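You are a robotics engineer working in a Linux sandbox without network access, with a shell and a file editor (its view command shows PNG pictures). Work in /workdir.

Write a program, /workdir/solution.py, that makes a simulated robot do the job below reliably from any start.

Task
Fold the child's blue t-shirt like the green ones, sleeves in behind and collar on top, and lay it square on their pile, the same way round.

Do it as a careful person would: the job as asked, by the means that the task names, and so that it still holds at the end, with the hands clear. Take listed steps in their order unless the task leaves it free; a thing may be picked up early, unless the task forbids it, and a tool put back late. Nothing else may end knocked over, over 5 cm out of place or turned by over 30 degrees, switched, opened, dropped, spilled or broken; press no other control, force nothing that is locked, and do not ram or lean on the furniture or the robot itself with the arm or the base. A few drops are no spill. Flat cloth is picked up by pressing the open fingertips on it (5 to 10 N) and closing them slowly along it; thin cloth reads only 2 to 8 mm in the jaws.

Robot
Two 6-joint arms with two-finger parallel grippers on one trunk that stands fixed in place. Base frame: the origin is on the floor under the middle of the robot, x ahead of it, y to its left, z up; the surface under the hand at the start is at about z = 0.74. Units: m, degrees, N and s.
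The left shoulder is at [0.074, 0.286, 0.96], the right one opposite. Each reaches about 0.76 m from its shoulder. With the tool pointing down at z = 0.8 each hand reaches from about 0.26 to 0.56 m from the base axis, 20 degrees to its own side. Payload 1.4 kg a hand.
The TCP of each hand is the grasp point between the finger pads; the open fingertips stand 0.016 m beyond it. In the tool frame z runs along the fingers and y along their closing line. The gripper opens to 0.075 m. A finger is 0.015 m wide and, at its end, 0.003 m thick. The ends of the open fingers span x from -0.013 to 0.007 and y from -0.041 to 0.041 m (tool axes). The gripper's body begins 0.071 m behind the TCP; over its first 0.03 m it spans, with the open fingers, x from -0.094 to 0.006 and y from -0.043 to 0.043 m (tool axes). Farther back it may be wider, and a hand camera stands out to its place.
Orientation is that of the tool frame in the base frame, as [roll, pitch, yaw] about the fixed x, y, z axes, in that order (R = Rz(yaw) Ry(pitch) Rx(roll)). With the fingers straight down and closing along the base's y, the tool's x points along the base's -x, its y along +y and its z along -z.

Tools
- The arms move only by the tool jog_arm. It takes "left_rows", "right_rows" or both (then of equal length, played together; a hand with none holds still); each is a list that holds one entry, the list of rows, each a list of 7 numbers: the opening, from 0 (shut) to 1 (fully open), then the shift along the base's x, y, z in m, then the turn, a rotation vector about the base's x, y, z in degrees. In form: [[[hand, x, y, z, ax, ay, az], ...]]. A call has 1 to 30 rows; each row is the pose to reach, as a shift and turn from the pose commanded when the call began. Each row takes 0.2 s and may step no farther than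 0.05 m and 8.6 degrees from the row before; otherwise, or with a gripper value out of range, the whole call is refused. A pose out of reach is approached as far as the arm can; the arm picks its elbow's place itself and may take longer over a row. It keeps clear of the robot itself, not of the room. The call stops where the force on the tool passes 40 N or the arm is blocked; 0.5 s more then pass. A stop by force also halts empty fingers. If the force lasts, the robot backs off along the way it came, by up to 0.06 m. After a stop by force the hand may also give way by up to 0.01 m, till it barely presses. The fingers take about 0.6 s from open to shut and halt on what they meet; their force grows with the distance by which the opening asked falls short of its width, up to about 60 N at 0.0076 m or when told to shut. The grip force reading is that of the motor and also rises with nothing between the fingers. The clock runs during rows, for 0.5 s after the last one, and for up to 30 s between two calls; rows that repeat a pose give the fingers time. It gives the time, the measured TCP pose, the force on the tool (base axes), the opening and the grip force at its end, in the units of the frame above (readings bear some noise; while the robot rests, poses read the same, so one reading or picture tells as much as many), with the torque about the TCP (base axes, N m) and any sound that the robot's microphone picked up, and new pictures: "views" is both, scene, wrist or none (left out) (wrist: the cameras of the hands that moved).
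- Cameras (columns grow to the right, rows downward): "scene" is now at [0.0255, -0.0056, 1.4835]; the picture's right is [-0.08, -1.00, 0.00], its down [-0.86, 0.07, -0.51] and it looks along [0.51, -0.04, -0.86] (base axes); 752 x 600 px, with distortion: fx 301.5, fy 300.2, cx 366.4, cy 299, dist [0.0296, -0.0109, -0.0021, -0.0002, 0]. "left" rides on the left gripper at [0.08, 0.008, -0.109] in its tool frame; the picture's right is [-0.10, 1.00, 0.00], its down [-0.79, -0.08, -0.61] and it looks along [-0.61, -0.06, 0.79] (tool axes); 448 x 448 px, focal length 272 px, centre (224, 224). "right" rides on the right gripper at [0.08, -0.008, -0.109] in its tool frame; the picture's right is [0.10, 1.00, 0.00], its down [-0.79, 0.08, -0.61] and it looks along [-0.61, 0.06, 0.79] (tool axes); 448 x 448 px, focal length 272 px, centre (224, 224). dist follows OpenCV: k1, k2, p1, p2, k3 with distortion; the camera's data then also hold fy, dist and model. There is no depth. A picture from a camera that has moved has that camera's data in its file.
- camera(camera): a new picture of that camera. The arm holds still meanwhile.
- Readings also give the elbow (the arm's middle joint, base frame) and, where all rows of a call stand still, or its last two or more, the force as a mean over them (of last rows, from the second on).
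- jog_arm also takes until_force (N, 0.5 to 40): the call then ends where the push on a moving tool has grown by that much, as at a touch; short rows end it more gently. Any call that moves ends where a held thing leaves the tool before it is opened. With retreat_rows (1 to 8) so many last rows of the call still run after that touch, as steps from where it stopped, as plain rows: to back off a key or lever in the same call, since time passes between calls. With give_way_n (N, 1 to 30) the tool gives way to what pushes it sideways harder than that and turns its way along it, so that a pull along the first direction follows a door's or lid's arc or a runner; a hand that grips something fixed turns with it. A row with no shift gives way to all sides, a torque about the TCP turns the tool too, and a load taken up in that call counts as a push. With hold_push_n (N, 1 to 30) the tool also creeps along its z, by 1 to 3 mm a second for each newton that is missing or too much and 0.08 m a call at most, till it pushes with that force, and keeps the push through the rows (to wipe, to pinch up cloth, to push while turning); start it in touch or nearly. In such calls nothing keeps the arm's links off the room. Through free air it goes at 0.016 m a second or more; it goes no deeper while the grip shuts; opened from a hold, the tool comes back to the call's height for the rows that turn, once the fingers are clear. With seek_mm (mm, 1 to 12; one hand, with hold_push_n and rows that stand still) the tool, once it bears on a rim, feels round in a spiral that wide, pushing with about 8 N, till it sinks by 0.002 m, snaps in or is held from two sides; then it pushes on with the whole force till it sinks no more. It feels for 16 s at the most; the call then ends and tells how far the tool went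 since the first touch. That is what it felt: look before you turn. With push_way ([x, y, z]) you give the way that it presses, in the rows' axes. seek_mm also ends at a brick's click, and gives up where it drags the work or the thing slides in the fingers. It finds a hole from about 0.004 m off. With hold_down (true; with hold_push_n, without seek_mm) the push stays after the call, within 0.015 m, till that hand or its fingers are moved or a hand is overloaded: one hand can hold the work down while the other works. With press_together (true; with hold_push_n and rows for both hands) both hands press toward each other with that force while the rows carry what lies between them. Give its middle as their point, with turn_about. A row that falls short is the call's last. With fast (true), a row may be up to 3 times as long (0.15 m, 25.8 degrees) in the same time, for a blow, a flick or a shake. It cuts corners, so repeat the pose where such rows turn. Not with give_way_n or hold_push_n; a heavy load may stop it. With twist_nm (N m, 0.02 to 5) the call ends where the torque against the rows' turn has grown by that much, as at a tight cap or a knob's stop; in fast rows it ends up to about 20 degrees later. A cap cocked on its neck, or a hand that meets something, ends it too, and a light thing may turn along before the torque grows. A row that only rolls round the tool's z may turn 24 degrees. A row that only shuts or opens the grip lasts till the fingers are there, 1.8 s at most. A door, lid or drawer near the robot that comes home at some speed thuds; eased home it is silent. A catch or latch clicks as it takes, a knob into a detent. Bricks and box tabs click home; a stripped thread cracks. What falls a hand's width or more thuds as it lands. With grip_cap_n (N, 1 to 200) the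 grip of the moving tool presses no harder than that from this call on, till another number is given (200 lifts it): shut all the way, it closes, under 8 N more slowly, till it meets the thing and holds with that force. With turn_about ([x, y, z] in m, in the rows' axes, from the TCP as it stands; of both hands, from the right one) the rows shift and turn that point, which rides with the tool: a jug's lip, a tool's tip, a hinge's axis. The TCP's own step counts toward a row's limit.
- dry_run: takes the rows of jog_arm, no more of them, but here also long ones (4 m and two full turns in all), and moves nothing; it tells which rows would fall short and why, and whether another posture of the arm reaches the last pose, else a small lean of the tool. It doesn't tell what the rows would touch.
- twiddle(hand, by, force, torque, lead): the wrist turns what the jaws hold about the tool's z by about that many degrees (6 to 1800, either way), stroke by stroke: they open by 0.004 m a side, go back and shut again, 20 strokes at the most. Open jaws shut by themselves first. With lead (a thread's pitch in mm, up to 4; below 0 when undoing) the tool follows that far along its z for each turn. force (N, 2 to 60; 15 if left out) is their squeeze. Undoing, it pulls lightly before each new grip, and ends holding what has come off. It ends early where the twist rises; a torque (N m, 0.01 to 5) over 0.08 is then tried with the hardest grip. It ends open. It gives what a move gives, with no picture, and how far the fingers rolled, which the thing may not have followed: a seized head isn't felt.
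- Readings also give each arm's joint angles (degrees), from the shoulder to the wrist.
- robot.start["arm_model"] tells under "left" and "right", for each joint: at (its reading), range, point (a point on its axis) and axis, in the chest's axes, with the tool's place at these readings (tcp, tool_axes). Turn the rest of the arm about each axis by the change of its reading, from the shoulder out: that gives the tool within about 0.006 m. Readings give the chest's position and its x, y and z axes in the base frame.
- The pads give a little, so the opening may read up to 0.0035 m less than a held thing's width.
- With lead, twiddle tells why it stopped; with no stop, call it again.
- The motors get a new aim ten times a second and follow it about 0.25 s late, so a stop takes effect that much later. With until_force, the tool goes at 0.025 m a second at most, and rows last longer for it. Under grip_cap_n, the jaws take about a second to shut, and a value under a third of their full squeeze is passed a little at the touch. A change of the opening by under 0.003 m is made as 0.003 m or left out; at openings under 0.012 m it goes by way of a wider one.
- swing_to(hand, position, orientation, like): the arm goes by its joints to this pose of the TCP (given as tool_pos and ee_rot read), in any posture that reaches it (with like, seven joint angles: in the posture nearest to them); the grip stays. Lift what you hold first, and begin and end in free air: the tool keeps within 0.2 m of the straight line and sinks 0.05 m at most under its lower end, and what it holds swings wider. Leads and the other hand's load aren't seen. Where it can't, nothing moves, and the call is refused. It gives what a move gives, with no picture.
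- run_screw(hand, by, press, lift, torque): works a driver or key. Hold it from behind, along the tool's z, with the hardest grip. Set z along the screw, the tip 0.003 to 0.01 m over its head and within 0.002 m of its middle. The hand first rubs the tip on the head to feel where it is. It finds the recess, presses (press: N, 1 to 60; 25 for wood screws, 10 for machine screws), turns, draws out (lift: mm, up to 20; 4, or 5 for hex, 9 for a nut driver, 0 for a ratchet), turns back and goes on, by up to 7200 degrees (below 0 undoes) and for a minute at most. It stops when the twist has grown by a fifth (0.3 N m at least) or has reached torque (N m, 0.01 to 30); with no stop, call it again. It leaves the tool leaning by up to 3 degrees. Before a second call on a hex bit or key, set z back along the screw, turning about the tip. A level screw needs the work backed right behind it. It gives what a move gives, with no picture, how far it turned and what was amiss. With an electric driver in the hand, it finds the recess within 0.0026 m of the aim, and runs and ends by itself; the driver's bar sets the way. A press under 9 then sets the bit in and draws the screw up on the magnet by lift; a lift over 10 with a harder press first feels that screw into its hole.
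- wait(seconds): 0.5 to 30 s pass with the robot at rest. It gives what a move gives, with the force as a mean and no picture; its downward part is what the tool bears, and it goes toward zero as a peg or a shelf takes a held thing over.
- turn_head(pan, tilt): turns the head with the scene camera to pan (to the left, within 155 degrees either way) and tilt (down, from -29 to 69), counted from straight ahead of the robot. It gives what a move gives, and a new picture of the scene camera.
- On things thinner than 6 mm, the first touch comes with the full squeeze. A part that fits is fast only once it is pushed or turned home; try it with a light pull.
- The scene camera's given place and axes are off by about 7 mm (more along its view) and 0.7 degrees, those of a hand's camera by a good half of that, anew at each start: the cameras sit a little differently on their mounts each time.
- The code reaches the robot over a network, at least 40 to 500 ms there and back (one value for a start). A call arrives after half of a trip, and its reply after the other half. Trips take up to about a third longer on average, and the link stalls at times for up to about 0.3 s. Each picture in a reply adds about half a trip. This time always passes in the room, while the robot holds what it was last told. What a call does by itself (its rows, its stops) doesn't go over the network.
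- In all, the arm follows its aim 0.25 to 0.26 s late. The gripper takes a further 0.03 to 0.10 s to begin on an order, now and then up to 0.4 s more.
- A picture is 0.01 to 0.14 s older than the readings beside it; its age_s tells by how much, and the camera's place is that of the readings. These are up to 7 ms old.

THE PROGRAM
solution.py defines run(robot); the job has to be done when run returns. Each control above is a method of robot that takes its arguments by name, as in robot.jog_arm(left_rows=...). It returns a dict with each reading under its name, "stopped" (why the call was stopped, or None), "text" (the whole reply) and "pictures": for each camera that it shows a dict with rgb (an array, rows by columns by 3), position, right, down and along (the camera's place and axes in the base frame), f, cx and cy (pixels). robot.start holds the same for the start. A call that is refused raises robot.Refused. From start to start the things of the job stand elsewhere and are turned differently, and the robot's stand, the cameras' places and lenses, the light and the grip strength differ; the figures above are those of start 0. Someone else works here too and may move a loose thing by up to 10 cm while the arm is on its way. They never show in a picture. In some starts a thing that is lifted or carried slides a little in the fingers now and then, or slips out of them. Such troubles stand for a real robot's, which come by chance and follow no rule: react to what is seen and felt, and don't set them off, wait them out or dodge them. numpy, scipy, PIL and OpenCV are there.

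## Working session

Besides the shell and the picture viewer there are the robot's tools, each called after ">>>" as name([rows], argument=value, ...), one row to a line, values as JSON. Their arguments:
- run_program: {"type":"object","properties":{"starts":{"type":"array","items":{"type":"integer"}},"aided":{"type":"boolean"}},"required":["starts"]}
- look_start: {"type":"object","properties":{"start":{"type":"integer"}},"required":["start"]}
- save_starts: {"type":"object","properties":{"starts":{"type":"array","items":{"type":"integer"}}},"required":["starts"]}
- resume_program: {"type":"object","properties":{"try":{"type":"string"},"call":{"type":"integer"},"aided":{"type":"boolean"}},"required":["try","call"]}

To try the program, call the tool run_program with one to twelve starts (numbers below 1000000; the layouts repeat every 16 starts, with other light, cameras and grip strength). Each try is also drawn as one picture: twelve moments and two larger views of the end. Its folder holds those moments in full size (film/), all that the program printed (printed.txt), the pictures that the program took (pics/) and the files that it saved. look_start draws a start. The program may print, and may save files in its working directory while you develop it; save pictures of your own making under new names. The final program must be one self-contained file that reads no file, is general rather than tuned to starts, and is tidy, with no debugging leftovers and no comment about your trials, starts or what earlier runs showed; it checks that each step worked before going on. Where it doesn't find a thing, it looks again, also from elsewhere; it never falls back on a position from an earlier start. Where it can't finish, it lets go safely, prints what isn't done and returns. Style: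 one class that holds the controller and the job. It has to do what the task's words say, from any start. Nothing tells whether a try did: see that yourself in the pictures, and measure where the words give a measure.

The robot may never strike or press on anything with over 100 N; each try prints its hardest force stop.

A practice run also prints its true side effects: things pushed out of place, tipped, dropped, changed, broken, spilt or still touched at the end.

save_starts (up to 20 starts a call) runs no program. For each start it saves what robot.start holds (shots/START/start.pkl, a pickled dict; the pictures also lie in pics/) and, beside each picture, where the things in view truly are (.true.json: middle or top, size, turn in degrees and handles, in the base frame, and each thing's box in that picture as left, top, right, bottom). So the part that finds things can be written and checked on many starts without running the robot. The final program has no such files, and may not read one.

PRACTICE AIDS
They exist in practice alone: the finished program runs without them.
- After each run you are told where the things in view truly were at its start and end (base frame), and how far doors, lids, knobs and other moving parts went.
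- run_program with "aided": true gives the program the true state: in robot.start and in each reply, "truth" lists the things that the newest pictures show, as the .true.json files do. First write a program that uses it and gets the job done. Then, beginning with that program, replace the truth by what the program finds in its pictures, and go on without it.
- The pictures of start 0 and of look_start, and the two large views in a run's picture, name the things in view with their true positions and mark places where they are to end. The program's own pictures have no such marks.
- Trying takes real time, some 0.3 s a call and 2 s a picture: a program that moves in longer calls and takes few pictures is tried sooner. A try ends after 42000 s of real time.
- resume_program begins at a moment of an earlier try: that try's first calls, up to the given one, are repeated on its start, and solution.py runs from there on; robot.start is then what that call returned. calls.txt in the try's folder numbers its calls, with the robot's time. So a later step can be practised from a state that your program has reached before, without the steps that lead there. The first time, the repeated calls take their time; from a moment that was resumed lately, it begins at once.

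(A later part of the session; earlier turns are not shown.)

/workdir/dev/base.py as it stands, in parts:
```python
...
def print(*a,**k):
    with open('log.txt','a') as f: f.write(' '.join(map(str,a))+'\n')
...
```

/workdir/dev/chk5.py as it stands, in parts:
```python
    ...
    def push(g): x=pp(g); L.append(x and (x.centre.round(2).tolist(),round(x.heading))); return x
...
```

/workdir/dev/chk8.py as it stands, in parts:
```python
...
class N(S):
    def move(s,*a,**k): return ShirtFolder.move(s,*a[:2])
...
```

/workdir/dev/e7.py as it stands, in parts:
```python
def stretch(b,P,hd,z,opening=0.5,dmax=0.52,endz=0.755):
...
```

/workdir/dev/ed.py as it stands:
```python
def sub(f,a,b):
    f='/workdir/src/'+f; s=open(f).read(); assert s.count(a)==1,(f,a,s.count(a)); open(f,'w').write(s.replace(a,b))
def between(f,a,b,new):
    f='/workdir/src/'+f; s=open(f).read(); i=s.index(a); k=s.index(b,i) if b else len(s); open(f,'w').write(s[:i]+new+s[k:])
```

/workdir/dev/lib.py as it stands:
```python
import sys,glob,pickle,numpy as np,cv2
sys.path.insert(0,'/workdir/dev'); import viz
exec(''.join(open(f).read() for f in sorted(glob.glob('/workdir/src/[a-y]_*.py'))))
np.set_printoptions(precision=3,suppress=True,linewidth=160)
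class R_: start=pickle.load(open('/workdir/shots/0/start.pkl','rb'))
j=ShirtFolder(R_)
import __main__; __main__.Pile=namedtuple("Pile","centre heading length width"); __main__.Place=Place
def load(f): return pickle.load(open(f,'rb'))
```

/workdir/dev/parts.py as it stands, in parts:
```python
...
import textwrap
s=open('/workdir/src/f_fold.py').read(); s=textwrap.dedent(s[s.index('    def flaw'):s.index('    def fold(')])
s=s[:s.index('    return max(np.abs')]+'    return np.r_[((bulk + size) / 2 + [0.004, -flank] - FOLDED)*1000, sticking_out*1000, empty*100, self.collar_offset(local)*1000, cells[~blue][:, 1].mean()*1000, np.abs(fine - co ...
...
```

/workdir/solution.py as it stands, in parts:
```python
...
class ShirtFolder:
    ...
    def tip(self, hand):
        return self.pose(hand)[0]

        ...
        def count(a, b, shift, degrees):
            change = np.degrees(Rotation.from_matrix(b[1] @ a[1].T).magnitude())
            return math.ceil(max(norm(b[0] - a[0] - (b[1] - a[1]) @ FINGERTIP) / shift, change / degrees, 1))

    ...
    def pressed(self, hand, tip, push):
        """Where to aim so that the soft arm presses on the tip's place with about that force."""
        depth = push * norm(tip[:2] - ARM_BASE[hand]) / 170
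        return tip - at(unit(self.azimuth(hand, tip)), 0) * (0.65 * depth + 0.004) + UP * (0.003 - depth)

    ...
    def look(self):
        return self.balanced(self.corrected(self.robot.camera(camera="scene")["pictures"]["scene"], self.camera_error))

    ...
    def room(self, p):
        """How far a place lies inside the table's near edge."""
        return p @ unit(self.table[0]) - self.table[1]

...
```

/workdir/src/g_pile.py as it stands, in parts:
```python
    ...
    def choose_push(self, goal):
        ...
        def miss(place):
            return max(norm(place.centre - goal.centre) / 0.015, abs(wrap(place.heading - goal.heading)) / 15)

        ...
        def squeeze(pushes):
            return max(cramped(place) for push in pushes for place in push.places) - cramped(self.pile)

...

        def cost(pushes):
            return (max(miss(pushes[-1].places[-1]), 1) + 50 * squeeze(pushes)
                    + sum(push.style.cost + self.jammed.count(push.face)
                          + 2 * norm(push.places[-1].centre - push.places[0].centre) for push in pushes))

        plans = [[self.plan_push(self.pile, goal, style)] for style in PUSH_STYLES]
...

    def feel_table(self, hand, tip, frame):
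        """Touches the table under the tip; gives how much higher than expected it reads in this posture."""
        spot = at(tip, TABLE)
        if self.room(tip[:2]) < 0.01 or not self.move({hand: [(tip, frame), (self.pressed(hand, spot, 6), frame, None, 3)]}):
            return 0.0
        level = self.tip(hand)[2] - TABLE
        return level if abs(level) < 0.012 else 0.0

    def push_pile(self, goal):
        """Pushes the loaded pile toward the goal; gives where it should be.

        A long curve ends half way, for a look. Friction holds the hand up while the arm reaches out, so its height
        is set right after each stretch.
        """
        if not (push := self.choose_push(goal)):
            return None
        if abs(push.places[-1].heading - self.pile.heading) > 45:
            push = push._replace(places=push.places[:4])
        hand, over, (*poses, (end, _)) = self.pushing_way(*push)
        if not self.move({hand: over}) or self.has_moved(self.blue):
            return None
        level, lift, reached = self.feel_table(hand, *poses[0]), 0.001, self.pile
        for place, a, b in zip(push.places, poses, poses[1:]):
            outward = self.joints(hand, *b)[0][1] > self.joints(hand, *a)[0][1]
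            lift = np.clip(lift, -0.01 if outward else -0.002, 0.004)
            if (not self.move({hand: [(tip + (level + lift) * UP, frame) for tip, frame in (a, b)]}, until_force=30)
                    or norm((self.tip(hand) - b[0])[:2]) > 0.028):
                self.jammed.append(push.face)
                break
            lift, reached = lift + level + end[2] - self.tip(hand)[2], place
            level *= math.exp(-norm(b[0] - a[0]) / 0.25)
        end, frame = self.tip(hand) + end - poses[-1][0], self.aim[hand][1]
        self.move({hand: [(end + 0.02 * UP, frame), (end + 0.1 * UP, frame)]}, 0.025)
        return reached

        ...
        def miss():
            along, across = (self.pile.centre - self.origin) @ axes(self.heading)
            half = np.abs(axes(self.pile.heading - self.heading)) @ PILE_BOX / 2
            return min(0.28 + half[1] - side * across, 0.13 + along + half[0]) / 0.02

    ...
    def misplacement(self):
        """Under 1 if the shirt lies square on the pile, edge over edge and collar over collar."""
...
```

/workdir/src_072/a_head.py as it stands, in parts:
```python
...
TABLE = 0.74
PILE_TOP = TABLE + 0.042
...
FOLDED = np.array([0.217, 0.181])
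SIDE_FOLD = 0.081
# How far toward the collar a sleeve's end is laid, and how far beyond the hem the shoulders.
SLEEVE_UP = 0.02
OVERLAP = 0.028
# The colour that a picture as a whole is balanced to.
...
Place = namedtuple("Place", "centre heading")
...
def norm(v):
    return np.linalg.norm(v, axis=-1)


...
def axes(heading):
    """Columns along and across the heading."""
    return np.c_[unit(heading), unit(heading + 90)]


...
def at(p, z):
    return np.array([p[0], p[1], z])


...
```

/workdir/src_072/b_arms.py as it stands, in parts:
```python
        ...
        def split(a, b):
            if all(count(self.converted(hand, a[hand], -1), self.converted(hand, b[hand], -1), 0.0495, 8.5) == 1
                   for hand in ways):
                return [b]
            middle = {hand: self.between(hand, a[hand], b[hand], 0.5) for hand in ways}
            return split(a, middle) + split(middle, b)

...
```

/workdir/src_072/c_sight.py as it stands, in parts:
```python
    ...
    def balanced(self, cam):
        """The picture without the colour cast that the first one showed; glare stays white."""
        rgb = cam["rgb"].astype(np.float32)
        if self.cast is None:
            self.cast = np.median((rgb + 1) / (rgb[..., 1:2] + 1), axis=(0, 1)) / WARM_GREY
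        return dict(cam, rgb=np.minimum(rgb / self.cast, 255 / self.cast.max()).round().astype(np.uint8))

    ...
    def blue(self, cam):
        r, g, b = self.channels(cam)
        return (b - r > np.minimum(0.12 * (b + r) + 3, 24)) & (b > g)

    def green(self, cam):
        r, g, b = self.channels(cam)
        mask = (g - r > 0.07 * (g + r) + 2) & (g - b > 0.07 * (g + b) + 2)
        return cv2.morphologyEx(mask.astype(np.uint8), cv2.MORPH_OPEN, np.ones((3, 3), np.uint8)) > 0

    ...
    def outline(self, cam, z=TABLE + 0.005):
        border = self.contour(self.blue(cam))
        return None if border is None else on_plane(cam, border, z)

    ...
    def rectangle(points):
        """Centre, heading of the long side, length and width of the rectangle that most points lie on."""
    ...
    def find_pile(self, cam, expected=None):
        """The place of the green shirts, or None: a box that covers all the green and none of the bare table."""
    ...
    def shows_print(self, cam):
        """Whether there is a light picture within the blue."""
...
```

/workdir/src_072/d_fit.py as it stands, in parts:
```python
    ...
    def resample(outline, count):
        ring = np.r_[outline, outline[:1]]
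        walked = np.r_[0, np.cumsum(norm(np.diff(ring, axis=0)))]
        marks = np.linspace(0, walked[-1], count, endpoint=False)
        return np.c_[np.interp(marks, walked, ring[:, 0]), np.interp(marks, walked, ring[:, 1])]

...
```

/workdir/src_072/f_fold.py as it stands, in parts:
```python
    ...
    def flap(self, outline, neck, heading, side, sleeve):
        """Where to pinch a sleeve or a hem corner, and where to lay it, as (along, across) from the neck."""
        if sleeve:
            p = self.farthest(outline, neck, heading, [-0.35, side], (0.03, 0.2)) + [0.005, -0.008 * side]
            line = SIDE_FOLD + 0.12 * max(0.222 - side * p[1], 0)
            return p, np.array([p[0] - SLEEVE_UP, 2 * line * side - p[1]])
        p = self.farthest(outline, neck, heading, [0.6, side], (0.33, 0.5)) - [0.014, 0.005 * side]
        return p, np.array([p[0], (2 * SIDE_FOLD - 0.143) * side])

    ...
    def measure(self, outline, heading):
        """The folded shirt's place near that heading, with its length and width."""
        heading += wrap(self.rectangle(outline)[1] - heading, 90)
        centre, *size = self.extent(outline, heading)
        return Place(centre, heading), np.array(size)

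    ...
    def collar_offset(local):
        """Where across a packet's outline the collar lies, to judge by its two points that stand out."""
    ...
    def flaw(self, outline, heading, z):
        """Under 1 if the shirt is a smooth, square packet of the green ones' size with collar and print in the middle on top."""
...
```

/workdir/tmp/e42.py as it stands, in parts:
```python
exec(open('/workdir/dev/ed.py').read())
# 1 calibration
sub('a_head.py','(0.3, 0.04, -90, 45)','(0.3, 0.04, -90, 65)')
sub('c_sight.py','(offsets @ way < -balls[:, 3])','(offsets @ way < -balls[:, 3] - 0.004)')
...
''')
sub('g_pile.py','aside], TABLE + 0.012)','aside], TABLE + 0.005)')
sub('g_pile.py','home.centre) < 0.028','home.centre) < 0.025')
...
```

```bash
cd /workdir; cat > dev/attempts.py <<'E'
"""attempts.py RUN...: the check's parts for every packet of unaided tries"""
import sys,glob,json,builtins; exec(open('/workdir/dev/lib.py').read())
def pic(f):
    c=viz.load(f); return j.balanced({k:(np.array(v) if k in('position','right','down','along') else v) for k,v in c.items()})
got={}
def spy(*a,**k):
    if sys._getframe(1).f_code.co_name in('flaw','misplacement') and len(a)>=4: got[sys._getframe(1).f_code.co_name]=np.round(a,2)
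    return builtins.max(*a,**k)
max=spy
for d in sorted(sum((glob.glob(f'/workdir/runs/{r}_*') for r in sys.argv[1:]),[])):
    F=sorted(glob.glob(d+'/pics/*scene.png'),key=lambda f:int(f.split('/')[-1].split('_')[0])); j.cast=None; pic(F[1]); last=None
    D=lambda c:((c['rgb'].max(axis=2)<75)&~j.green(c)&~j.blue(c))[100:310,200:560].sum(); base=D(pic(F[-1]))
    for f in F[22:]:
        c=pic(f); O=j.outline(c)
        if O is None or D(c)>900+base: continue
        ctr,h,L,W=j.rectangle(O); near=(cv2.dilate(np.uint8(j.blue(c)),np.ones((5,5)))>0)&j.green(c); A=cv2.contourArea(np.float32(O))
        k='strip' if L>0.38 and W<0.22 and not j.shows_print(c) else ('packet' if near.sum()<20 else 'on') if L<0.3 and W>0.14 and j.shows_print(c) else 'other'
        if (last,k) in(('strip','packet'),('packet','on')):
            O=j.outline(c,TABLE+.018 if k=='packet' else PILE_TOP+.012); ctr=(O.min(0)+O.max(0))/2; j.cam=c; hd=-78*np.clip(ctr[1],-0.35,0.27) if abs(ctr[1])>0.1 else 0
            fl=j.flaw(O,hd,TABLE if k=='packet' else PILE_TOP); P,size=j.measure(O,hd); co=j.collar_offset((j.resample(O,600)-j.rectangle(O)[0])@axes(P.heading)); t=''
            if k=='on' and (P2:=j.find_pile(prev,Place(ctr,hd))): j.pile=P2; j.misplacement(); t=f"{got['misplacement']} askew {P.heading-P2.heading:.0f} shift {np.round((P.centre-P2.centre)@axes(P2.heading)*1000)}"
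            print(d[-4:],f.split('/')[-1][:3],k[:2],np.round(size*1000),'h %.0f'%P.heading,'collar %.0f'%(co*1000),got['flaw'],t,flush=True)
        if k=='packet': prev=c
        if k!='packet' or last in('strip','packet'): last=k
E
(python dev/attempts.py 068 069 > /tmp/a.txt 2>&1 &); python dev/attempts.py 072 > /tmp/b.txt 2>&1; sleep 60; cat /tmp/a.txt /tmp/b.txt
```

```text
1020 179 pa [230. 183.] h 2 collar -1 [0.41 0.33 0.7  0.04 0.31 0.45] 
1020 194 on [224. 182.] h 1 collar -7 [0.23 0.26 0.43 0.3  0.26 0.5 ] [0.08 0.14 0.22 0.62] askew -2 shift [-3. -3.]
1021 196 pa [222. 180.] h 6 collar -7 [0.4  0.25 0.59 0.3  0.57 0.69] 
1021 212 on [217. 199.] h 11 collar 5 [0.61 0.36 0.68 0.22 0.76 0.88] [0.67 0.54 0.31 0.24] askew -2 shift [-10.  -5.]
1022 179 pa [215. 182.] h 5 collar 17 [0.36 0.33 0.54 0.74 0.06 0.51] 
1022 194 on [214. 179.] h 0 collar 1 [0.39 0.22 0.39 0.04 0.01 0.46] [-0.07  0.52  0.08  0.05] askew -1 shift [-11.  -2.]
1023 182 pa [222. 193.] h 8 collar 19 [0.15 0.52 0.77 0.83 0.38 0.5 ] 
1023 198 on [214. 201.] h 4 collar 23 [0.79 0.25 0.47 1.   0.65 0.47] [0.46 0.3  0.19 1.24] askew 2 shift [-4.  0.]
1023 303 pa [217. 179.] h 11 collar 4 [0.61 0.36 0.62 0.17 0.72 0.73] 
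1023 320 on [211. 192.] h 22 collar 16 [0.51 0.68 0.64 0.7  0.74 0.54] [0.88 0.43 0.27 1.24] askew 2 shift [-2. 11.]
1024 187 pa [235. 180.] h 5 collar 17 [0.67 0.5  0.74 0.74 0.3  0.66] 
1024 202 on [228. 177.] h -0 collar 7 [0.58 0.2  0.29 0.3  0.26 0.52] [0.16 0.18 0.15 0.48] askew 1 shift [-2. -1.]
1026 199 pa [212. 196.] h -1 collar -4 [0.74 0.39 0.81 0.17 0.01 0.36] 
1026 214 on [218. 196.] h -8 collar 5 [0.55 0.27 0.53 0.22 0.13 0.52] [0.46 0.31 0.38 0.29] askew -3 shift [-3. -5.]
1027 196 pa [223. 181.] h 4 collar -29 [0.72 0.99 0.94 1.26 0.48 0.81] 
1027 211 on [221. 180.] h 7 collar -6 [0.42 0.26 0.61 0.26 0.33 0.58] [-0.05  0.29  0.1   0.14] askew 1 shift [-7.  0.]
1028 197 pa [211. 181.] h -0 collar -5 [0.74 0.45 0.8  0.22 0.36 0.57] 
1028 212 on [210. 182.] h 0 collar -3 [0.6  0.27 0.48 0.13 0.31 0.59] [-0.03  0.63  0.06  0.29] askew -1 shift [-10.  -2.]
1029 198 pa [232. 204.] h -29 collar 13 [0.51 0.63 0.82 0.57 0.18 0.56] 
1029 213 on [230. 203.] h -36 collar 16 [0.56 0.32 0.6  0.7  0.41 0.66] [0.81 0.17 0.04 0.62] askew -0 shift [-4. -9.]
1030 157 pa [218. 171.] h 13 collar -12 [1.05 0.33 0.69 0.52 0.26 0.38] 
1030 174 on [216. 167.] h 14 collar -2 [1.29 0.27 0.53 0.09 0.44 0.41] [-0.37  0.41  0.23  0.38] askew -2 shift [-5. -1.]
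1030 271 pa [228. 184.] h 3 collar 7 [0.22 0.48 0.72 0.3  0.52 0.44] 
1030 286 on [221. 190.] h 2 collar 14 [0.16 0.39 0.54 0.61 0.4  0.46] [0.2  0.18 0.15 0.57] askew -1 shift [-6.  2.]
1031 182 pa [233. 182.] h 3 collar 16 [0.29 0.22 0.74 0.7  0.01 0.87] 
1031 198 on [219. 191.] h 11 collar 14 [0.19 0.24 0.53 0.61 0.15 0.65] [0.18 0.35 0.11 0.57] askew -1 shift [-8.  1.]
1032 189 pa [239. 225.] h 11 collar -38 [1.4  1.77 0.88 1.65 0.6  0.87] 
1032 280 pa [234. 200.] h -4 collar 3 [0.72 0.3  0.65 0.13 0.22 0.5 ] 
1032 295 on [227. 207.] h -1 collar 11 [1.15 0.34 0.49 0.48 0.29 0.49] [0.8  0.12 0.04 0.67] askew 0 shift [-3.  3.]
1032 435 pa [224. 182.] h -2 collar -24 [0.51 0.84 0.66 1.04 0.22 0.53] 
1032 450 on [224. 188.] h -7 collar -9 [0.22 0.45 0.49 0.39 0.03 0.45] [0.23 0.26 0.13 0.62] askew -1 shift [-1. -4.]
1033 175 pa [215. 178.] h 3 collar 1 [0.47 0.31 0.59 0.04 0.26 0.49] 
1033 190 on [219. 188.] h 9 collar 10 [0.09 0.22 0.49 0.43 0.21 0.54] [0.56 0.15 0.72 1.24] askew 6 shift [-6.  4.]
1033 302 pa [209. 182.] h 1 collar -1 [0.74 0.29 0.65 0.04 0.11 0.67] 
1033 317 on [216. 199.] h 6 collar 11 [0.63 0.48 0.55 0.48 0.23 0.57] [0.65 0.4  0.28 0.67] askew 2 shift [-1. -4.]
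1034 174 pa [223. 183.] h -3 collar 27 [0.34 0.47 0.71 1.17 0.21 0.6 ] 
1034 189 on [222. 189.] h -5 collar 19 [0.11 0.26 0.5  0.83 0.22 0.66] [0.21 0.18 0.28 1.24] askew 2 shift [-7.  1.]
1034 363 pa [221. 186.] h -10 collar 19 [0.32 0.53 0.78 0.83 0.   0.55] 
1034 379 on [216. 186.] h -18 collar 12 [0.26 0.19 0.43 0.52 0.07 0.55] [0.18 0.28 0.16 0.33] askew -1 shift [-3. -3.]
1035 179 pa [227. 186.] h 10 collar 0 [0.25 0.62 0.94 0.   0.34 0.5 ] 
1035 195 on [219. 183.] h 25 collar 5 [0.33 0.28 0.5  0.22 0.33 0.69] [1.04 0.51 0.76 1.33] askew 6 shift [-14.  13.]
1035 313 pa [229. 179.] h 6 collar 9 [0.64 0.66 0.76 0.39 0.28 0.53] 
1035 329 on [221. 187.] h 14 collar 11 [0.11 0.39 0.53 0.48 0.15 0.66] [0.14 0.36 0.05 0.38] askew -0 shift [-11.  -2.]
1036 179 pa [226. 189.] h -6 collar 24 [0.06 0.39 0.76 1.04 0.07 0.56] 
1036 195 on [217. 196.] h -15 collar 20 [0.4  0.35 0.47 0.87 0.09 0.66] [0.5  0.25 0.27 0.71] askew -2 shift [-4. -3.]
1037 182 pa [223. 173.] h -3 collar -1 [0.85 0.32 0.58 0.04 0.03 0.69] 
1037 197 on [217. 180.] h -2 collar -2 [0.34 0.2  0.45 0.09 0.02 0.79] [0.05 0.31 0.11 0.29] askew -1 shift [-6. -3.]
1038 201 pa [222. 198.] h 6 collar -15 [0.47 0.46 0.77 0.67 0.19 0.7 ] 
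1038 216 on [216. 195.] h 4 collar 7 [0.51 0.24 0.49 0.29 0.11 0.56] [0.82 0.16 0.39 0.97] askew 3 shift [-5.  9.]
1039 175 pa [230. 176.] h 4 collar 9 [0.68 0.38 0.72 0.39 0.14 0.64] 
1039 190 on [228. 177.] h -3 collar -1 [0.53 0.24 0.45 0.04 0.25 0.51] [0.15 0.33 0.02 0.1 ] askew 0 shift [-7. -2.]
1040 178 pa [226. 184.] h 6 collar 17 [0.32 0.45 0.83 0.75 0.67 0.56] 
1040 193 on [222. 188.] h 1 collar 21 [0.08 0.35 0.6  0.91 0.81 0.63] [0.17 0.36 0.08 1.1 ] askew 1 shift [-0. -1.]
1041 191 pa [232. 198.] h 44 collar 22 [0.46 0.56 0.72 0.96 0.18 0.5 ] 
1042 188 pa [227. 186.] h 2 collar -25 [0.32 0.5  0.59 1.09 0.1  0.48] 
1042 203 on [227. 198.] h -1 collar 9 [0.56 0.57 0.56 0.39 0.27 0.47] [0.45 0.21 0.05 0.48] askew 0 shift [-1.  2.]
1045 187 pa [206. 192.] h -35 collar 15 [0.87 0.75 0.78 0.65 0.3  0.66] 
1045 202 on [206. 194.] h -42 collar 9 [0.78 0.79 0.69 0.4  0.24 0.68] [0.61 0.56 0.15 0.35] askew -1 shift [-2. -9.]
1045 527 pa [224. 187.] h -22 collar 35 [0.35 0.38 0.75 1.52 0.18 0.95] 
1045 647 pa [210. 182.] h -28 collar 14 [0.74 0.43 0.7  0.61 0.47 0.62] 
1045 663 on [215. 190.] h -41 collar 9 [0.34 0.55 0.57 0.39 0.23 0.71] [0.54 0.31 0.41 0.1 ] askew -3 shift [-7. -9.]
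1046 190 pa [217. 179.] h -6 collar 25 [0.57 0.41 0.68 1.09 0.4  0.61] 
1046 205 on [219. 184.] h -9 collar 15 [0.22 0.29 0.53 0.65 0.42 0.62] [0.18 0.3  0.22 0.86] askew 2 shift [-4. -3.]
1047 161 pa [224. 171.] h 2 collar -2 [0.87 0.34 0.6  0.09 0.11 0.35] 
1047 176 on [218. 172.] h 3 collar 0 [0.78 0.29 0.47 0.   0.18 0.44] [0.26 0.67 0.31 0.62] askew -3 shift [-7. -9.]
1048 156 pa [219. 195.] h 12 collar -9 [0.17 0.7  0.81 0.39 0.03 0.48] 
1048 174 on [219. 191.] h 20 collar 7 [0.2  0.35 0.62 0.3  0.01 0.44] [0.24 0.26 0.2  0.1 ] askew -2 shift [-6. -1.]
1049 155 pa [214. 190.] h 2 collar 22 [0.43 1.04 0.79 0.96 0.52 0.49] 
1049 172 on [218. 189.] h 10 collar 24 [0.35 0.38 0.65 1.04 0.44 0.42] [0.47 0.58 0.7  1.43] askew 6 shift [ 4. -3.]
1049 319 pa [226. 176.] h 4 collar 2 [0.65 0.31 0.83 0.09 0.17 0.52] 
1049 334 on [221. 176.] h 7 collar 13 [0.63 0.31 0.55 0.57 0.01 0.53] [0.06 0.21 0.61 1.05] askew 5 shift [-6. -2.]
1050 174 pa [224. 181.] h 0 collar -2 [0.48 0.51 0.77 0.09 0.2  0.55] 
1050 189 on [219. 180.] h -5 collar 7 [0.41 0.26 0.54 0.3  0.31 0.66] [0.17 0.4  0.46 0.33] askew -4 shift [-8. -6.]
1051 224 pa [214. 183.] h 2 collar -2 [0.4  0.55 0.6  0.09 0.18 0.96] 
1051 239 on [212. 196.] h 10 collar 15 [0.42 0.71 0.67 0.65 0.06 1.21] [0.77 0.62 0.4  1.33] askew 3 shift [-11.   5.]
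1051 372 pa [220. 182.] h 4 collar -18 [0.34 0.43 0.69 0.78 0.24 1.17] 
1051 477 pa [216. 175.] h 1 collar -4 [0.66 0.24 0.67 0.17 0.35 0.62] 
1051 497 on [215. 182.] h 5 collar 0 [0.4  0.35 0.5  0.   0.42 1.11] [0.17 0.32 0.61 0.52] askew 5 shift [-10.   0.]
1051 625 pa [213. 185.] h 2 collar 4 [0.64 0.4  0.64 0.17 0.36 0.72] 
1051 640 on [214. 191.] h 4 collar 2 [0.46 0.27 0.51 0.09 0.33 1.17] [0.48 0.42 0.56 0.67] askew 4 shift [-11.   3.]
1051 782 pa [209. 176.] h 6 collar 12 [0.86 0.57 0.76 0.52 0.11 0.74] 
1051 797 on [210. 177.] h 11 collar 14 [0.67 0.37 0.53 0.61 0.   0.76] [-0.22  0.44  0.13  0.76] askew 1 shift [-7.  0.]
1052 156 pa [220. 182.] h 7 collar 21 [0.46 0.37 0.83 0.91 0.2  0.42] 
1052 173 on [208. 183.] h 11 collar 24 [0.84 0.23 0.47 1.04 0.15 0.8 ] [-0.02  0.59  0.02  1.1 ] askew 0 shift [-2. -2.]
1052 295 pa [222. 182.] h -3 collar 24 [0.36 0.31 0.83 1.04 0.12 0.49] 
1052 310 on [221. 188.] h 0 collar 20 [0.05 0.48 0.68 0.85 0.04 0.73] [0.45 0.14 0.47 0.95] askew 4 shift [-6. -2.]
1052 423 pa [225. 186.] h -7 collar 17 [0.25 0.47 0.86 0.74 0.86 0.64] 
1052 439 on [222. 192.] h -12 collar 15 [0.18 0.33 0.63 0.65 0.86 0.65] [0.27 0.2  0.21 1.  ] askew 2 shift [-4.  1.]
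1052 550 pa [212. 180.] h -4 collar 20 [0.51 0.31 0.58 0.87 0.16 0.49] 
1052 565 on [219. 187.] h -12 collar 19 [0.22 0.33 0.61 0.83 0.29 0.61] [0.42 0.27 0.11 0.71] askew 1 shift [-4. -6.]
1053 198 pa [215. 169.] h 5 collar -8 [1.16 0.48 0.78 0.35 0.28 0.51] 
1053 214 on [212. 169.] h 8 collar -5 [1.09 0.25 0.48 0.22 0.29 0.51] [-0.24  0.39  0.32  0.71] askew -3 shift [-6. -4.]
1053 354 pa [226. 188.] h 3 collar -6 [0.18 0.24 0.54 0.28 0.87 0.67] 
1053 369 on [227. 200.] h 7 collar 2 [0.63 0.34 0.65 0.09 0.77 0.69] [0.38 0.17 0.07 0.05] askew 1 shift [-2. -1.]
1054 179 pa [220. 184.] h 8 collar -10 [0.41 0.54 0.85 0.43 0.24 0.64] 
1054 195 on [218. 179.] h 7 collar 5 [0.43 0.2  0.41 0.22 0.2  0.48] [0.15 0.33 0.21 0.67] askew 2 shift [-5.  5.]
1055 179 pa [221. 172.] h 12 collar 1 [1.05 0.38 0.79 0.04 0.14 1.25] 
1055 196 on [210. 184.] h 17 collar 8 [0.63 0.52 0.61 0.35 0.08 1.5 ] [0.94 0.55 0.93 1.74] askew 7 shift [-12.  12.]
1055 350 pa [223. 179.] h 0 collar 23 [0.42 0.27 0.65 1.   0.42 0.61] 
1055 365 on [225. 182.] h 7 collar 4 [0.37 0.54 0.54 0.18 0.06 0.81] [0.02 0.04 0.38 0.86] askew 3 shift [-6.  2.]
1061 187 pa [230. 206.] h -30 collar 22 [0.31 1.4  1.15 0.96 0.73 1.52] 
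1061 303 pa [220. 199.] h -37 collar 15 [0.38 0.83 0.99 0.65 0.35 1.33] 
1061 460 pa [224. 206.] h -28 collar 19 [0.6  0.54 0.93 0.83 0.69 1.45] 
1061 562 pa [226. 205.] h -30 collar 3 [0.54 0.46 0.73 0.13 0.44 1.14] 
1061 724 pa [225. 192.] h -33 collar 3 [0.21 0.46 0.59 0.13 0.31 1.01] 
1061 740 on [227. 194.] h -46 collar 2 [0.42 0.25 0.47 0.09 0.06 1.06] [ 0.99 -0.14  0.89  0.71] askew -7 shift [-6. -8.]
```

```bash
cd /workdir; cat > /tmp/e.py <<'E'
exec(open('dev/ed.py').read())
sub('a_head.py','''SIDE_FOLD = 0.081
''','''SIDE_FOLD = 0.081
# The side that is folded second ends up wider, so both folds are shifted toward the first.
FOLD_SHIFT = 0.007
''')
sub('f_fold.py','2 * line * side - p[1]]','2 * (line * side + FOLD_SHIFT) - p[1]]')
sub('f_fold.py','(2 * SIDE_FOLD - 0.143) * side]','(2 * SIDE_FOLD - 0.143) * side + 2 * FOLD_SHIFT]')
between('g_pile.py','    def feel_table','    def push_pile','''    def feel_table(self, hand, tip, frame):
        """Touches the table under the tip; gives how much higher than expected it reads, or at its edge a safe guess."""
        touch = {hand: [(tip, frame), (self.pressed(hand, at(tip, TABLE), 6), frame, None, 3)]}
        if self.room(tip[:2]) < 0.02 or not self.move(touch):
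            return 0.006
        return np.clip(self.tip(hand)[2] - TABLE, -0.005, 0.008)

''')
sub('g_pile.py','lift = np.clip(lift, -0.01 if outward else -0.002, 0.004)','lift = np.clip(lift, -0.01, 0.001) if outward else np.clip(lift, -0.002, 0.003)')
sub('g_pile.py','''        A long curve ends half way, for a look. Friction holds the hand up while the arm reaches out, so its height
        is set right after each stretch.
''','''        A long curve ends half way, for a look. The fingertips must stay low, or they climb over the lowest shirt's edge;
        as friction holds the hand up while the arm reaches out, its height is set right after each stretch.
''')
sub('g_pile.py','''        def cost(pushes):
            return (max(miss(pushes[-1].places[-1]), 1) + 50 * squeeze(pushes)
                    + sum(push.style.cost + self.jammed.count(push.face)
                          + 2 * norm(push.places[-1].centre - push.places[0].centre) for push in pushes))
''','''        def effort(push):
            start, end = push.places[0].centre, push.places[-1].centre
            digs_in = push.style.lean > 0 and self.room(start) < 0.14
            return push.style.cost + digs_in + self.jammed.count(push.face) + 2 * norm(end - start)

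        def cost(pushes):
            return max(miss(pushes[-1].places[-1]), 1) + 50 * squeeze(pushes) + sum(map(effort, pushes))
''')
E
python /tmp/e.py; python dev/final.py; python -c "import solution"; (timeout 400 python dev/chk8.py 5 4 > /tmp/a.txt 2>&1 &) ; timeout 400 python dev/chk8.py 13,1 4; sleep 5; cat /tmp/a.txt; diff solution.py solution_072.py; for n in 1062 1063 1064 1065 1066 1067 1068 1069 1072 1073 1074 1077; do echo -n "$n:$((n%16)) "; done
```

```text
13 [ 0.363 -0.006] 3 True 11 13 room 124 165 3ar 3ar 3ar 5
13 [ 0.343 -0.016] 6 True 20 18 room 105 127 3ar 3ar 3ar 1ar 6
13 [0.344 0.   ] -5 True 12 -6 room 106 143 3ar 3ar 3ar 1ar 9
13 [0.347 0.011] 0 True 4 -2 room 109 131 3ar 3ar 3ar 5
1 [ 0.392 -0.334] 28 True 20 -18 room 230 208 2ar 3ar 3ar 5
1 [ 0.404 -0.352] 33 True 2 -9 room 251 211 2ar 3ar 3ar 5
1 [ 0.406 -0.364] 42 True 15 -13 room 260 136 1ar 3ar 3ar 5
1 [ 0.379 -0.34 ] 32 True 14 -5 room 224 143 1ar 3ar 3ar 5
5 [0.39 0.27] -26 True 7 -9 room 224 189 1al 3al 3al 3bl 7
5 [0.409 0.293] -37 True 14 -13 room 254 175 1al 3al 3al 3bl 7
5 [0.36 0.27] -26 True 7 -8 room 203 186 1al 3al 3al 3bl 8
5 [0.386 0.283] -28 True 18 -15 room 230 194 1al 3al 3al 3bl 9
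45,46d44
< # The side that is folded second ends up wider, so both folds are shifted toward the first.
< FOLD_SHIFT = 0.007
1051c1049
<             return p, np.array([p[0] - SLEEVE_UP, 2 * (line * side + FOLD_SHIFT) - p[1]])
---
>             return p, np.array([p[0] - SLEEVE_UP, 2 * line * side - p[1]])
1053c1051
<         return p, np.array([p[0], (2 * SIDE_FOLD - 0.143) * side + 2 * FOLD_SHIFT])
---
>         return p, np.array([p[0], (2 * SIDE_FOLD - 0.143) * side])
1299c1297
<         z = TABLE + 0.005 + 0.002 * min(len(self.jammed), 3)
---
>         z = TABLE + 0.01 + 0.002 * min(len(self.jammed), 3)
1335,1339d1332
<         def effort(push):
<             start, end = push.places[0].centre, push.places[-1].centre
<             digs_in = push.style.lean > 0 and self.room(start) < 0.14
<             return push.style.cost + digs_in + self.jammed.count(push.face) + 2 * norm(end - start)
< 
1341c1334,1336
<             return max(miss(pushes[-1].places[-1]), 1) + 50 * squeeze(pushes) + sum(map(effort, pushes))
---
>             return (max(miss(pushes[-1].places[-1]), 1) + 50 * squeeze(pushes)
>                     + sum(push.style.cost + self.jammed.count(push.face)
>                           + 2 * norm(push.places[-1].centre - push.places[0].centre) for push in pushes))
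1360,1364c1355,1360
<         """Touches the table under the tip; gives how much higher than expected it reads, or at its edge a safe guess."""
<         touch = {hand: [(tip, frame), (self.pressed(hand, at(tip, TABLE), 6), frame, None, 3)]}
<         if self.room(tip[:2]) < 0.02 or not self.move(touch):
<             return 0.006
<         return np.clip(self.tip(hand)[2] - TABLE, -0.005, 0.008)
---
>         """Touches the table under the tip; gives how much higher than expected it reads in this posture."""
>         spot = at(tip, TABLE)
>         if self.room(tip[:2]) < 0.01 or not self.move({hand: [(tip, frame), (self.pressed(hand, spot, 6), frame, None, 3)]}):
>             return 0.0
>         level = self.tip(hand)[2] - TABLE
>         return level if abs(level) < 0.012 else 0.0
1369,1370c1365,1366
<         A long curve ends half way, for a look. The fingertips must stay low, or they climb over the lowest shirt's edge;
<         as friction holds the hand up while the arm reaches out, its height is set right after each stretch.
---
>         A long curve ends half way, for a look. Friction holds the hand up while the arm reaches out, so its height
>         is set right after each stretch.
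1379c1375
<         level, lift, reached = self.feel_table(hand, *poses[0]), 0.001, self.pile
---
>         level, lift, reached = self.feel_table(hand, *poses[0]), 0.002, self.pile
1382c1378
<             lift = np.clip(lift, -0.01, 0.001) if outward else np.clip(lift, -0.002, 0.003)
---
>             lift = np.clip(lift, -0.01 if outward else -0.002, 0.004)
1062:6 1063:7 1064:8 1065:9 1066:10 1067:11 1068:12 1069:13 1072:0 1073:1 1074:2 1077:5 
```

>>> run_program(starts=[1065,1067,1068,1069,1071,1072,1073,1074,1075,1076,1077,1081])

```text
start 1065: the program ran to its end; ended at 388 s after 194 calls; force stops 0; side effects: none; picture: runs/075_start1065/film.png
truly, at the start (base frame, m): blue t-shirt middle [0.454, -0.022, 0.766], its own corners (two of the hem, then the upper outer ends) [[0.472, -0.027, 0.741], [0.432, 0.027, 0.741], [0.407, 0.06, 0.745], [0.527, -0.089, 0.741]], the middle of its top edge [0.442, 0.092, 0.741], 24% lying open; folded green t-shirt middle [0.462, -0.37, 0.771], turned -86.0 degrees; folded green t-shirt middle [0.462, -0.365, 0.75], turned -89.0 degrees
truly, at the end (base frame, m): blue t-shirt middle [0.432, -0.384, 0.797], its own corners (two of the hem, then the upper outer ends) [[0.508, -0.377, 0.785], [0.503, -0.336, 0.791], [0.407, -0.338, 0.791], [0.492, -0.417, 0.802]], the middle of its top edge [0.543, -0.35, 0.784], 24% lying open; folded green t-shirt middle [0.448, -0.38, 0.771], turned -76.0 degrees; folded green t-shirt middle [0.449, -0.371, 0.75], turned -79.0 degrees

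start 1067: the program ran to its end; ended at 385 s after 196 calls; force stops 0; side effects: none; picture: runs/075_start1067/film.png
truly, at the start (base frame, m): blue t-shirt middle [0.527, -0.16, 0.766], its own corners (two of the hem, then the upper outer ends) [[0.546, -0.164, 0.741], [0.504, -0.112, 0.741], [0.478, -0.079, 0.745], [0.603, -0.224, 0.741]], the middle of its top edge [0.511, -0.046, 0.741], 24% lying open; folded green t-shirt middle [0.421, -0.469, 0.771], turned -88.0 degrees; folded green t-shirt middle [0.419, -0.465, 0.75], turned -90.0 degrees
truly, at the end (base frame, m): blue t-shirt middle [0.394, -0.466, 0.797], its own corners (two of the hem, then the upper outer ends) [[0.462, -0.444, 0.792], [0.462, -0.453, 0.792], [0.397, -0.472, 0.791], [0.437, -0.523, 0.798]], the middle of its top edge [0.515, -0.443, 0.783], 26% lying open; folded green t-shirt middle [0.415, -0.467, 0.771], turned -86.0 degrees; folded green t-shirt middle [0.417, -0.461, 0.75], turned -89.0 degrees

start 1068: the program ran to its end; ended at 546 s after 252 calls; force stops 0; side effects: none; picture: runs/075_start1068/film.png
truly, at the start (base frame, m): blue t-shirt middle [0.433, -0.046, 0.766], its own corners (two of the hem, then the upper outer ends) [[0.452, -0.049, 0.741], [0.407, 0.0, 0.741], [0.378, 0.031, 0.745], [0.513, -0.105, 0.741]], the middle of its top edge [0.409, 0.066, 0.741], 24% lying open; folded green t-shirt middle [0.536, -0.441, 0.771], turned -117.0 degrees; folded green t-shirt middle [0.534, -0.432, 0.75], turned -120.0 degrees
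truly, at the end (base frame, m): blue t-shirt middle [0.496, -0.424, 0.797], its own corners (two of the hem, then the upper outer ends) [[0.576, -0.467, 0.793], [0.562, -0.483, 0.797], [0.515, -0.421, 0.795], [0.473, -0.401, 0.793]], the middle of its top edge [0.601, -0.47, 0.79], 27% lying open; folded green t-shirt middle [0.518, -0.437, 0.771], turned -120.0 degrees; folded green t-shirt middle [0.516, -0.432, 0.75], turned -122.0 degrees

start 1069: the program ran to its end; ended at 1033 s after 436 calls; force stops 0; side effects: none; picture: runs/075_start1069/film.png
truly, at the start (base frame, m): blue t-shirt middle [0.436, 0.221, 0.766], its own corners (two of the hem, then the upper outer ends) [[0.451, 0.21, 0.741], [0.434, 0.275, 0.741], [0.423, 0.316, 0.745], [0.478, 0.132, 0.741]], the middle of its top edge [0.468, 0.332, 0.741], 24% lying open; folded green t-shirt middle [0.538, -0.224, 0.771], turned -66.0 degrees; folded green t-shirt middle [0.535, -0.222, 0.75], turned -69.0 degrees
truly, at the end (base frame, m): blue t-shirt middle [0.521, -0.227, 0.797], its own corners (two of the hem, then the upper outer ends) [[0.604, -0.188, 0.797], [0.59, -0.198, 0.803], [0.536, -0.218, 0.792], [0.548, -0.251, 0.803]], the middle of its top edge [0.635, -0.18, 0.783], 27% lying open

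start 1071: the program ran to its end; ended at 440 s after 208 calls; force stops 0; side effects: none; picture: runs/075_start1071/film.png
truly, at the start (base frame, m): blue t-shirt middle [0.456, -0.132, 0.766], its own corners (two of the hem, then the upper outer ends) [[0.472, -0.143, 0.741], [0.45, -0.079, 0.741], [0.437, -0.039, 0.745], [0.505, -0.218, 0.741]], the middle of its top edge [0.48, -0.02, 0.741], 24% lying open; folded green t-shirt middle [0.498, -0.471, 0.771], turned -72.0 degrees; folded green t-shirt middle [0.496, -0.465, 0.75], turned -74.0 degrees
truly, at the end (base frame, m): blue t-shirt middle [0.488, -0.474, 0.797], its own corners (two of the hem, then the upper outer ends) [[0.544, -0.445, 0.789], [0.522, -0.419, 0.799], [0.48, -0.505, 0.793], [0.545, -0.507, 0.801]], the middle of its top edge [0.597, -0.416, 0.783], 26% lying open; folded green t-shirt middle [0.506, -0.468, 0.771], turned -64.0 degrees; folded green t-shirt middle [0.505, -0.467, 0.75], turned -67.0 degrees

start 1072: the program ran to its end; ended at 462 s after 223 calls; force stops 0; side effects: none; picture: runs/075_start1072/film.png
truly, at the start (base frame, m): blue t-shirt middle [0.461, -0.023, 0.766], its own corners (two of the hem, then the upper outer ends) [[0.478, -0.031, 0.741], [0.449, 0.029, 0.741], [0.431, 0.067, 0.745], [0.52, -0.102, 0.741]], the middle of its top edge [0.471, 0.092, 0.741], 24% lying open; folded green t-shirt middle [0.497, -0.509, 0.771], turned -76.0 degrees; folded green t-shirt middle [0.496, -0.5, 0.75], turned -78.0 degrees
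truly, at the end (base frame, m): blue t-shirt middle [0.503, -0.503, 0.797], its own corners (two of the hem, then the upper outer ends) [[0.577, -0.491, 0.793], [0.564, -0.476, 0.803], [0.511, -0.467, 0.806], [0.549, -0.55, 0.797]], the middle of its top edge [0.623, -0.489, 0.783], 25% lying open; folded green t-shirt middle [0.52, -0.505, 0.771], turned -88.0 degrees; folded green t-shirt middle [0.521, -0.502, 0.75], turned -91.0 degrees

start 1073: the program ran to its end; ended at 1508 s after 611 calls; force stops 0; side effects: none; picture: runs/075_start1073/film.png
truly, at the start (base frame, m): blue t-shirt middle [0.412, -0.279, 0.766], its own corners (two of the hem, then the upper outer ends) [[0.421, -0.296, 0.741], [0.435, -0.23, 0.741], [0.443, -0.189, 0.745], [0.412, -0.378, 0.741]], the middle of its top edge [0.49, -0.194, 0.741], 24% lying open; folded green t-shirt middle [0.137, -0.625, 0.771], turned -134.0 degrees; folded green t-shirt middle [0.138, -0.622, 0.75], turned -137.0 degrees
truly, at the end (base frame, m): blue t-shirt middle [0.139, -0.624, 0.797], its own corners (two of the hem, then the upper outer ends) [[0.17, -0.679, 0.796], [0.178, -0.681, 0.79], [0.132, -0.623, 0.792], [0.109, -0.683, 0.805]], the middle of its top edge [0.188, -0.731, 0.783], 26% lying open; folded green t-shirt middle [0.144, -0.635, 0.771], turned -152.0 degrees; folded green t-shirt middle [0.155, -0.632, 0.75], turned -155.0 degrees

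start 1074: the program ran to its end; ended at 819 s after 391 calls; force stops 0; side effects: none; picture: runs/075_start1074/film.png
truly, at the start (base frame, m): blue t-shirt middle [0.554, -0.13, 0.766], its own corners (two of the hem, then the upper outer ends) [[0.568, -0.143, 0.741], [0.559, -0.077, 0.741], [0.553, -0.035, 0.745], [0.586, -0.224, 0.741]], the middle of its top edge [0.599, -0.024, 0.741], 24% lying open; folded green t-shirt middle [0.497, -0.482, 0.771], turned -81.0 degrees; folded green t-shirt middle [0.497, -0.474, 0.75], turned -84.0 degrees
truly, at the end (base frame, m): blue t-shirt middle [0.471, -0.479, 0.797], its own corners (two of the hem, then the upper outer ends) [[0.55, -0.471, 0.786], [0.544, -0.475, 0.8], [0.495, -0.457, 0.807], [0.482, -0.497, 0.796]], the middle of its top edge [0.59, -0.466, 0.785], 27% lying open; folded green t-shirt middle [0.493, -0.48, 0.771], turned -82.0 degrees; folded green t-shirt middle [0.5, -0.476, 0.75], turned -84.0 degrees

start 1075: the program ran to its end; ended at 473 s after 242 calls; force stops 0; side effects: none; picture: runs/075_start1075/film.png
truly, at the start (base frame, m): blue t-shirt middle [0.488, 0.094, 0.766], its own corners (two of the hem, then the upper outer ends) [[0.507, 0.095, 0.741], [0.452, 0.134, 0.741], [0.418, 0.158, 0.745], [0.579, 0.054, 0.741]], the middle of its top edge [0.441, 0.199, 0.741], 24% lying open; folded green t-shirt middle [0.537, -0.32, 0.771], turned -96.0 degrees; folded green t-shirt middle [0.536, -0.322, 0.75], turned -98.0 degrees
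truly, at the end (base frame, m): blue t-shirt middle [0.499, -0.313, 0.795], its own corners (two of the hem, then the upper outer ends) [[0.558, -0.319, 0.797], [0.55, -0.331, 0.79], [0.519, -0.301, 0.79], [0.514, -0.374, 0.798]], the middle of its top edge [0.621, -0.345, 0.783], 29% lying open; folded green t-shirt middle [0.515, -0.317, 0.771], turned -104.0 degrees

start 1076: the program ran to its end; ended at 999 s after 395 calls; force stops 0; side effects: none; picture: runs/075_start1076/film.png
truly, at the start (base frame, m): blue t-shirt middle [0.497, 0.095, 0.766], its own corners (two of the hem, then the upper outer ends) [[0.516, 0.095, 0.741], [0.462, 0.136, 0.741], [0.429, 0.161, 0.745], [0.586, 0.051, 0.741]], the middle of its top edge [0.453, 0.201, 0.741], 24% lying open; folded green t-shirt middle [0.49, -0.297, 0.771], turned -93.0 degrees; folded green t-shirt middle [0.488, -0.296, 0.75], turned -96.0 degrees
truly, at the end (base frame, m): blue t-shirt middle [0.451, -0.293, 0.797], its own corners (two of the hem, then the upper outer ends) [[0.522, -0.29, 0.792], [0.519, -0.249, 0.799], [0.462, -0.273, 0.81], [0.428, -0.294, 0.793]], the middle of its top edge [0.577, -0.293, 0.783], 27% lying open; folded green t-shirt middle [0.473, -0.292, 0.771], turned -86.0 degrees

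start 1077: the program ran to its end; ended at 958 s after 373 calls; force stops 0; side effects: none; picture: runs/075_start1077/film.png
truly, at the start (base frame, m): blue t-shirt middle [0.461, 0.237, 0.766], its own corners (two of the hem, then the upper outer ends) [[0.477, 0.247, 0.741], [0.411, 0.257, 0.741], [0.369, 0.263, 0.745], [0.56, 0.242, 0.741]], the middle of its top edge [0.372, 0.31, 0.741], 24% lying open; folded green t-shirt middle [0.667, -0.056, 0.771], turned -16.0 degrees
truly, at the end (base frame, m): blue t-shirt middle [0.68, -0.058, 0.798], its own corners (two of the hem, then the upper outer ends) [[0.716, 0.032, 0.795], [0.733, -0.018, 0.794], [0.641, -0.019, 0.797], [0.719, -0.105, 0.799]], the middle of its top edge [0.73, 0.059, 0.783], 24% lying open

start 1081: the program ran to its end; ended at 454 s after 223 calls; force stops 0; side effects: none; picture: runs/075_start1081/film.png
truly, at the start (base frame, m): blue t-shirt middle [0.454, -0.022, 0.766], its own corners (two of the hem, then the upper outer ends) [[0.472, -0.027, 0.741], [0.432, 0.027, 0.741], [0.407, 0.06, 0.745], [0.527, -0.089, 0.741]], the middle of its top edge [0.442, 0.092, 0.741], 24% lying open; folded green t-shirt middle [0.462, -0.37, 0.771], turned -86.0 degrees; folded green t-shirt middle [0.462, -0.365, 0.75], turned -89.0 degrees
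truly, at the end (base frame, m): blue t-shirt middle [0.424, -0.359, 0.797], its own corners (two of the hem, then the upper outer ends) [[0.477, -0.386, 0.787], [0.508, -0.356, 0.798], [0.398, -0.377, 0.802], [0.455, -0.411, 0.802]], the middle of its top edge [0.545, -0.38, 0.783], 25% lying open; folded green t-shirt middle [0.446, -0.356, 0.771], turned -98.0 degrees; folded green t-shirt middle [0.445, -0.36, 0.75], turned -99.0 degrees
```

```bash
cd /workdir; cp solution.py solution_075.py; cp -r src src_075; cat > dev/truth075.txt <<'E'
1065 .462 -.37 -86 | .432 -.384 .543 -.35 | .448 -.38 -76
1067 .421 -.469 -88 | .394 -.466 .515 -.443 | .415 -.467 -86
1068 .536 -.441 -117 | .496 -.424 .601 -.47 | .518 -.437 -120
1069 .538 -.224 -66 | .521 -.227 .635 -.18 |
1071 .498 -.471 -72 | .488 -.474 .597 -.416 | .506 -.468 -64
1072 .497 -.509 -76 | .503 -.503 .623 -.489 | .52 -.505 -88
1073 .137 -.625 -134 | .139 -.624 .188 -.731 | .144 -.635 -152
1074 .497 -.482 -81 | .471 -.479 .59 -.466 | .493 -.48 -82
1075 .537 -.32 -96 | .499 -.313 .621 -.345 | .515 -.317 -104
1076 .49 -.297 -93 | .451 -.293 .577 -.293 | .473 -.292 -86
1077 .667 -.056 -16 | .68 -.058 .73 .059 |
1081 .462 -.37 -86 | .424 -.359 .545 -.38 | .446 -.356 -98
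E
python dev/judge.py 075; cat runs/075_*/printed.txt
```

```text
1065 cam [  1. -10.] edges F L B R [-0.  0.  0. -1.] size [ 0. -1.] askew 7 true mid [-16.  -0.] neck [99.  6.] flaw 0.89 home 17 10
1067 cam [ -7. -12.] edges F L B R [-4.  3. 11. -5.] size [ 7. -1.] askew 7 true mid [-21.   2.] neck [101.  17.] flaw 0.96 home 6 2
1068 cam [ -6. -11.] edges F L B R [-13.   6.   3.   6.] size [-10.  13.] askew 3 true mid [-26.   0.] neck [88. 13.] flaw 0.85 home 18 -3
1069 cam [ 8. -9.] edges F L B R [-21.   9.  10.  -4.] size [-12.   5.] askew -3 true mid [-24.   6.] neck [99.  4.] flaw 0.60 home 8 -1
1071 cam [-2.  3.] edges F L B R [-0.  4.  3. -2.] size [3. 3.] askew 1 true mid [-19.   2.] neck [105.   7.] flaw 1.00 home 9 8
1072 cam [-4. -8.] edges F L B R [-14.   0.   1.  -3.] size [-14.  -3.] askew 4 true mid [-17.   3.] neck [103.  12.] flaw 0.87 home 23 -12Traceback (most recent call last):
  File "/workdir/dev/judge.py", line 9, in <module>
    first=max((pic(f) for f in same[:24]),key=lambda c:j.green(c).sum()) if s%16==1 else pic(same[0])
          ~~~^^^^^^^^^^^^^^^^^^^^^^^^^^^^^^^^^^^^^^^^^^^^^^^^^^^^^^^^^^^
ValueError: max() iterable argument is empty
```

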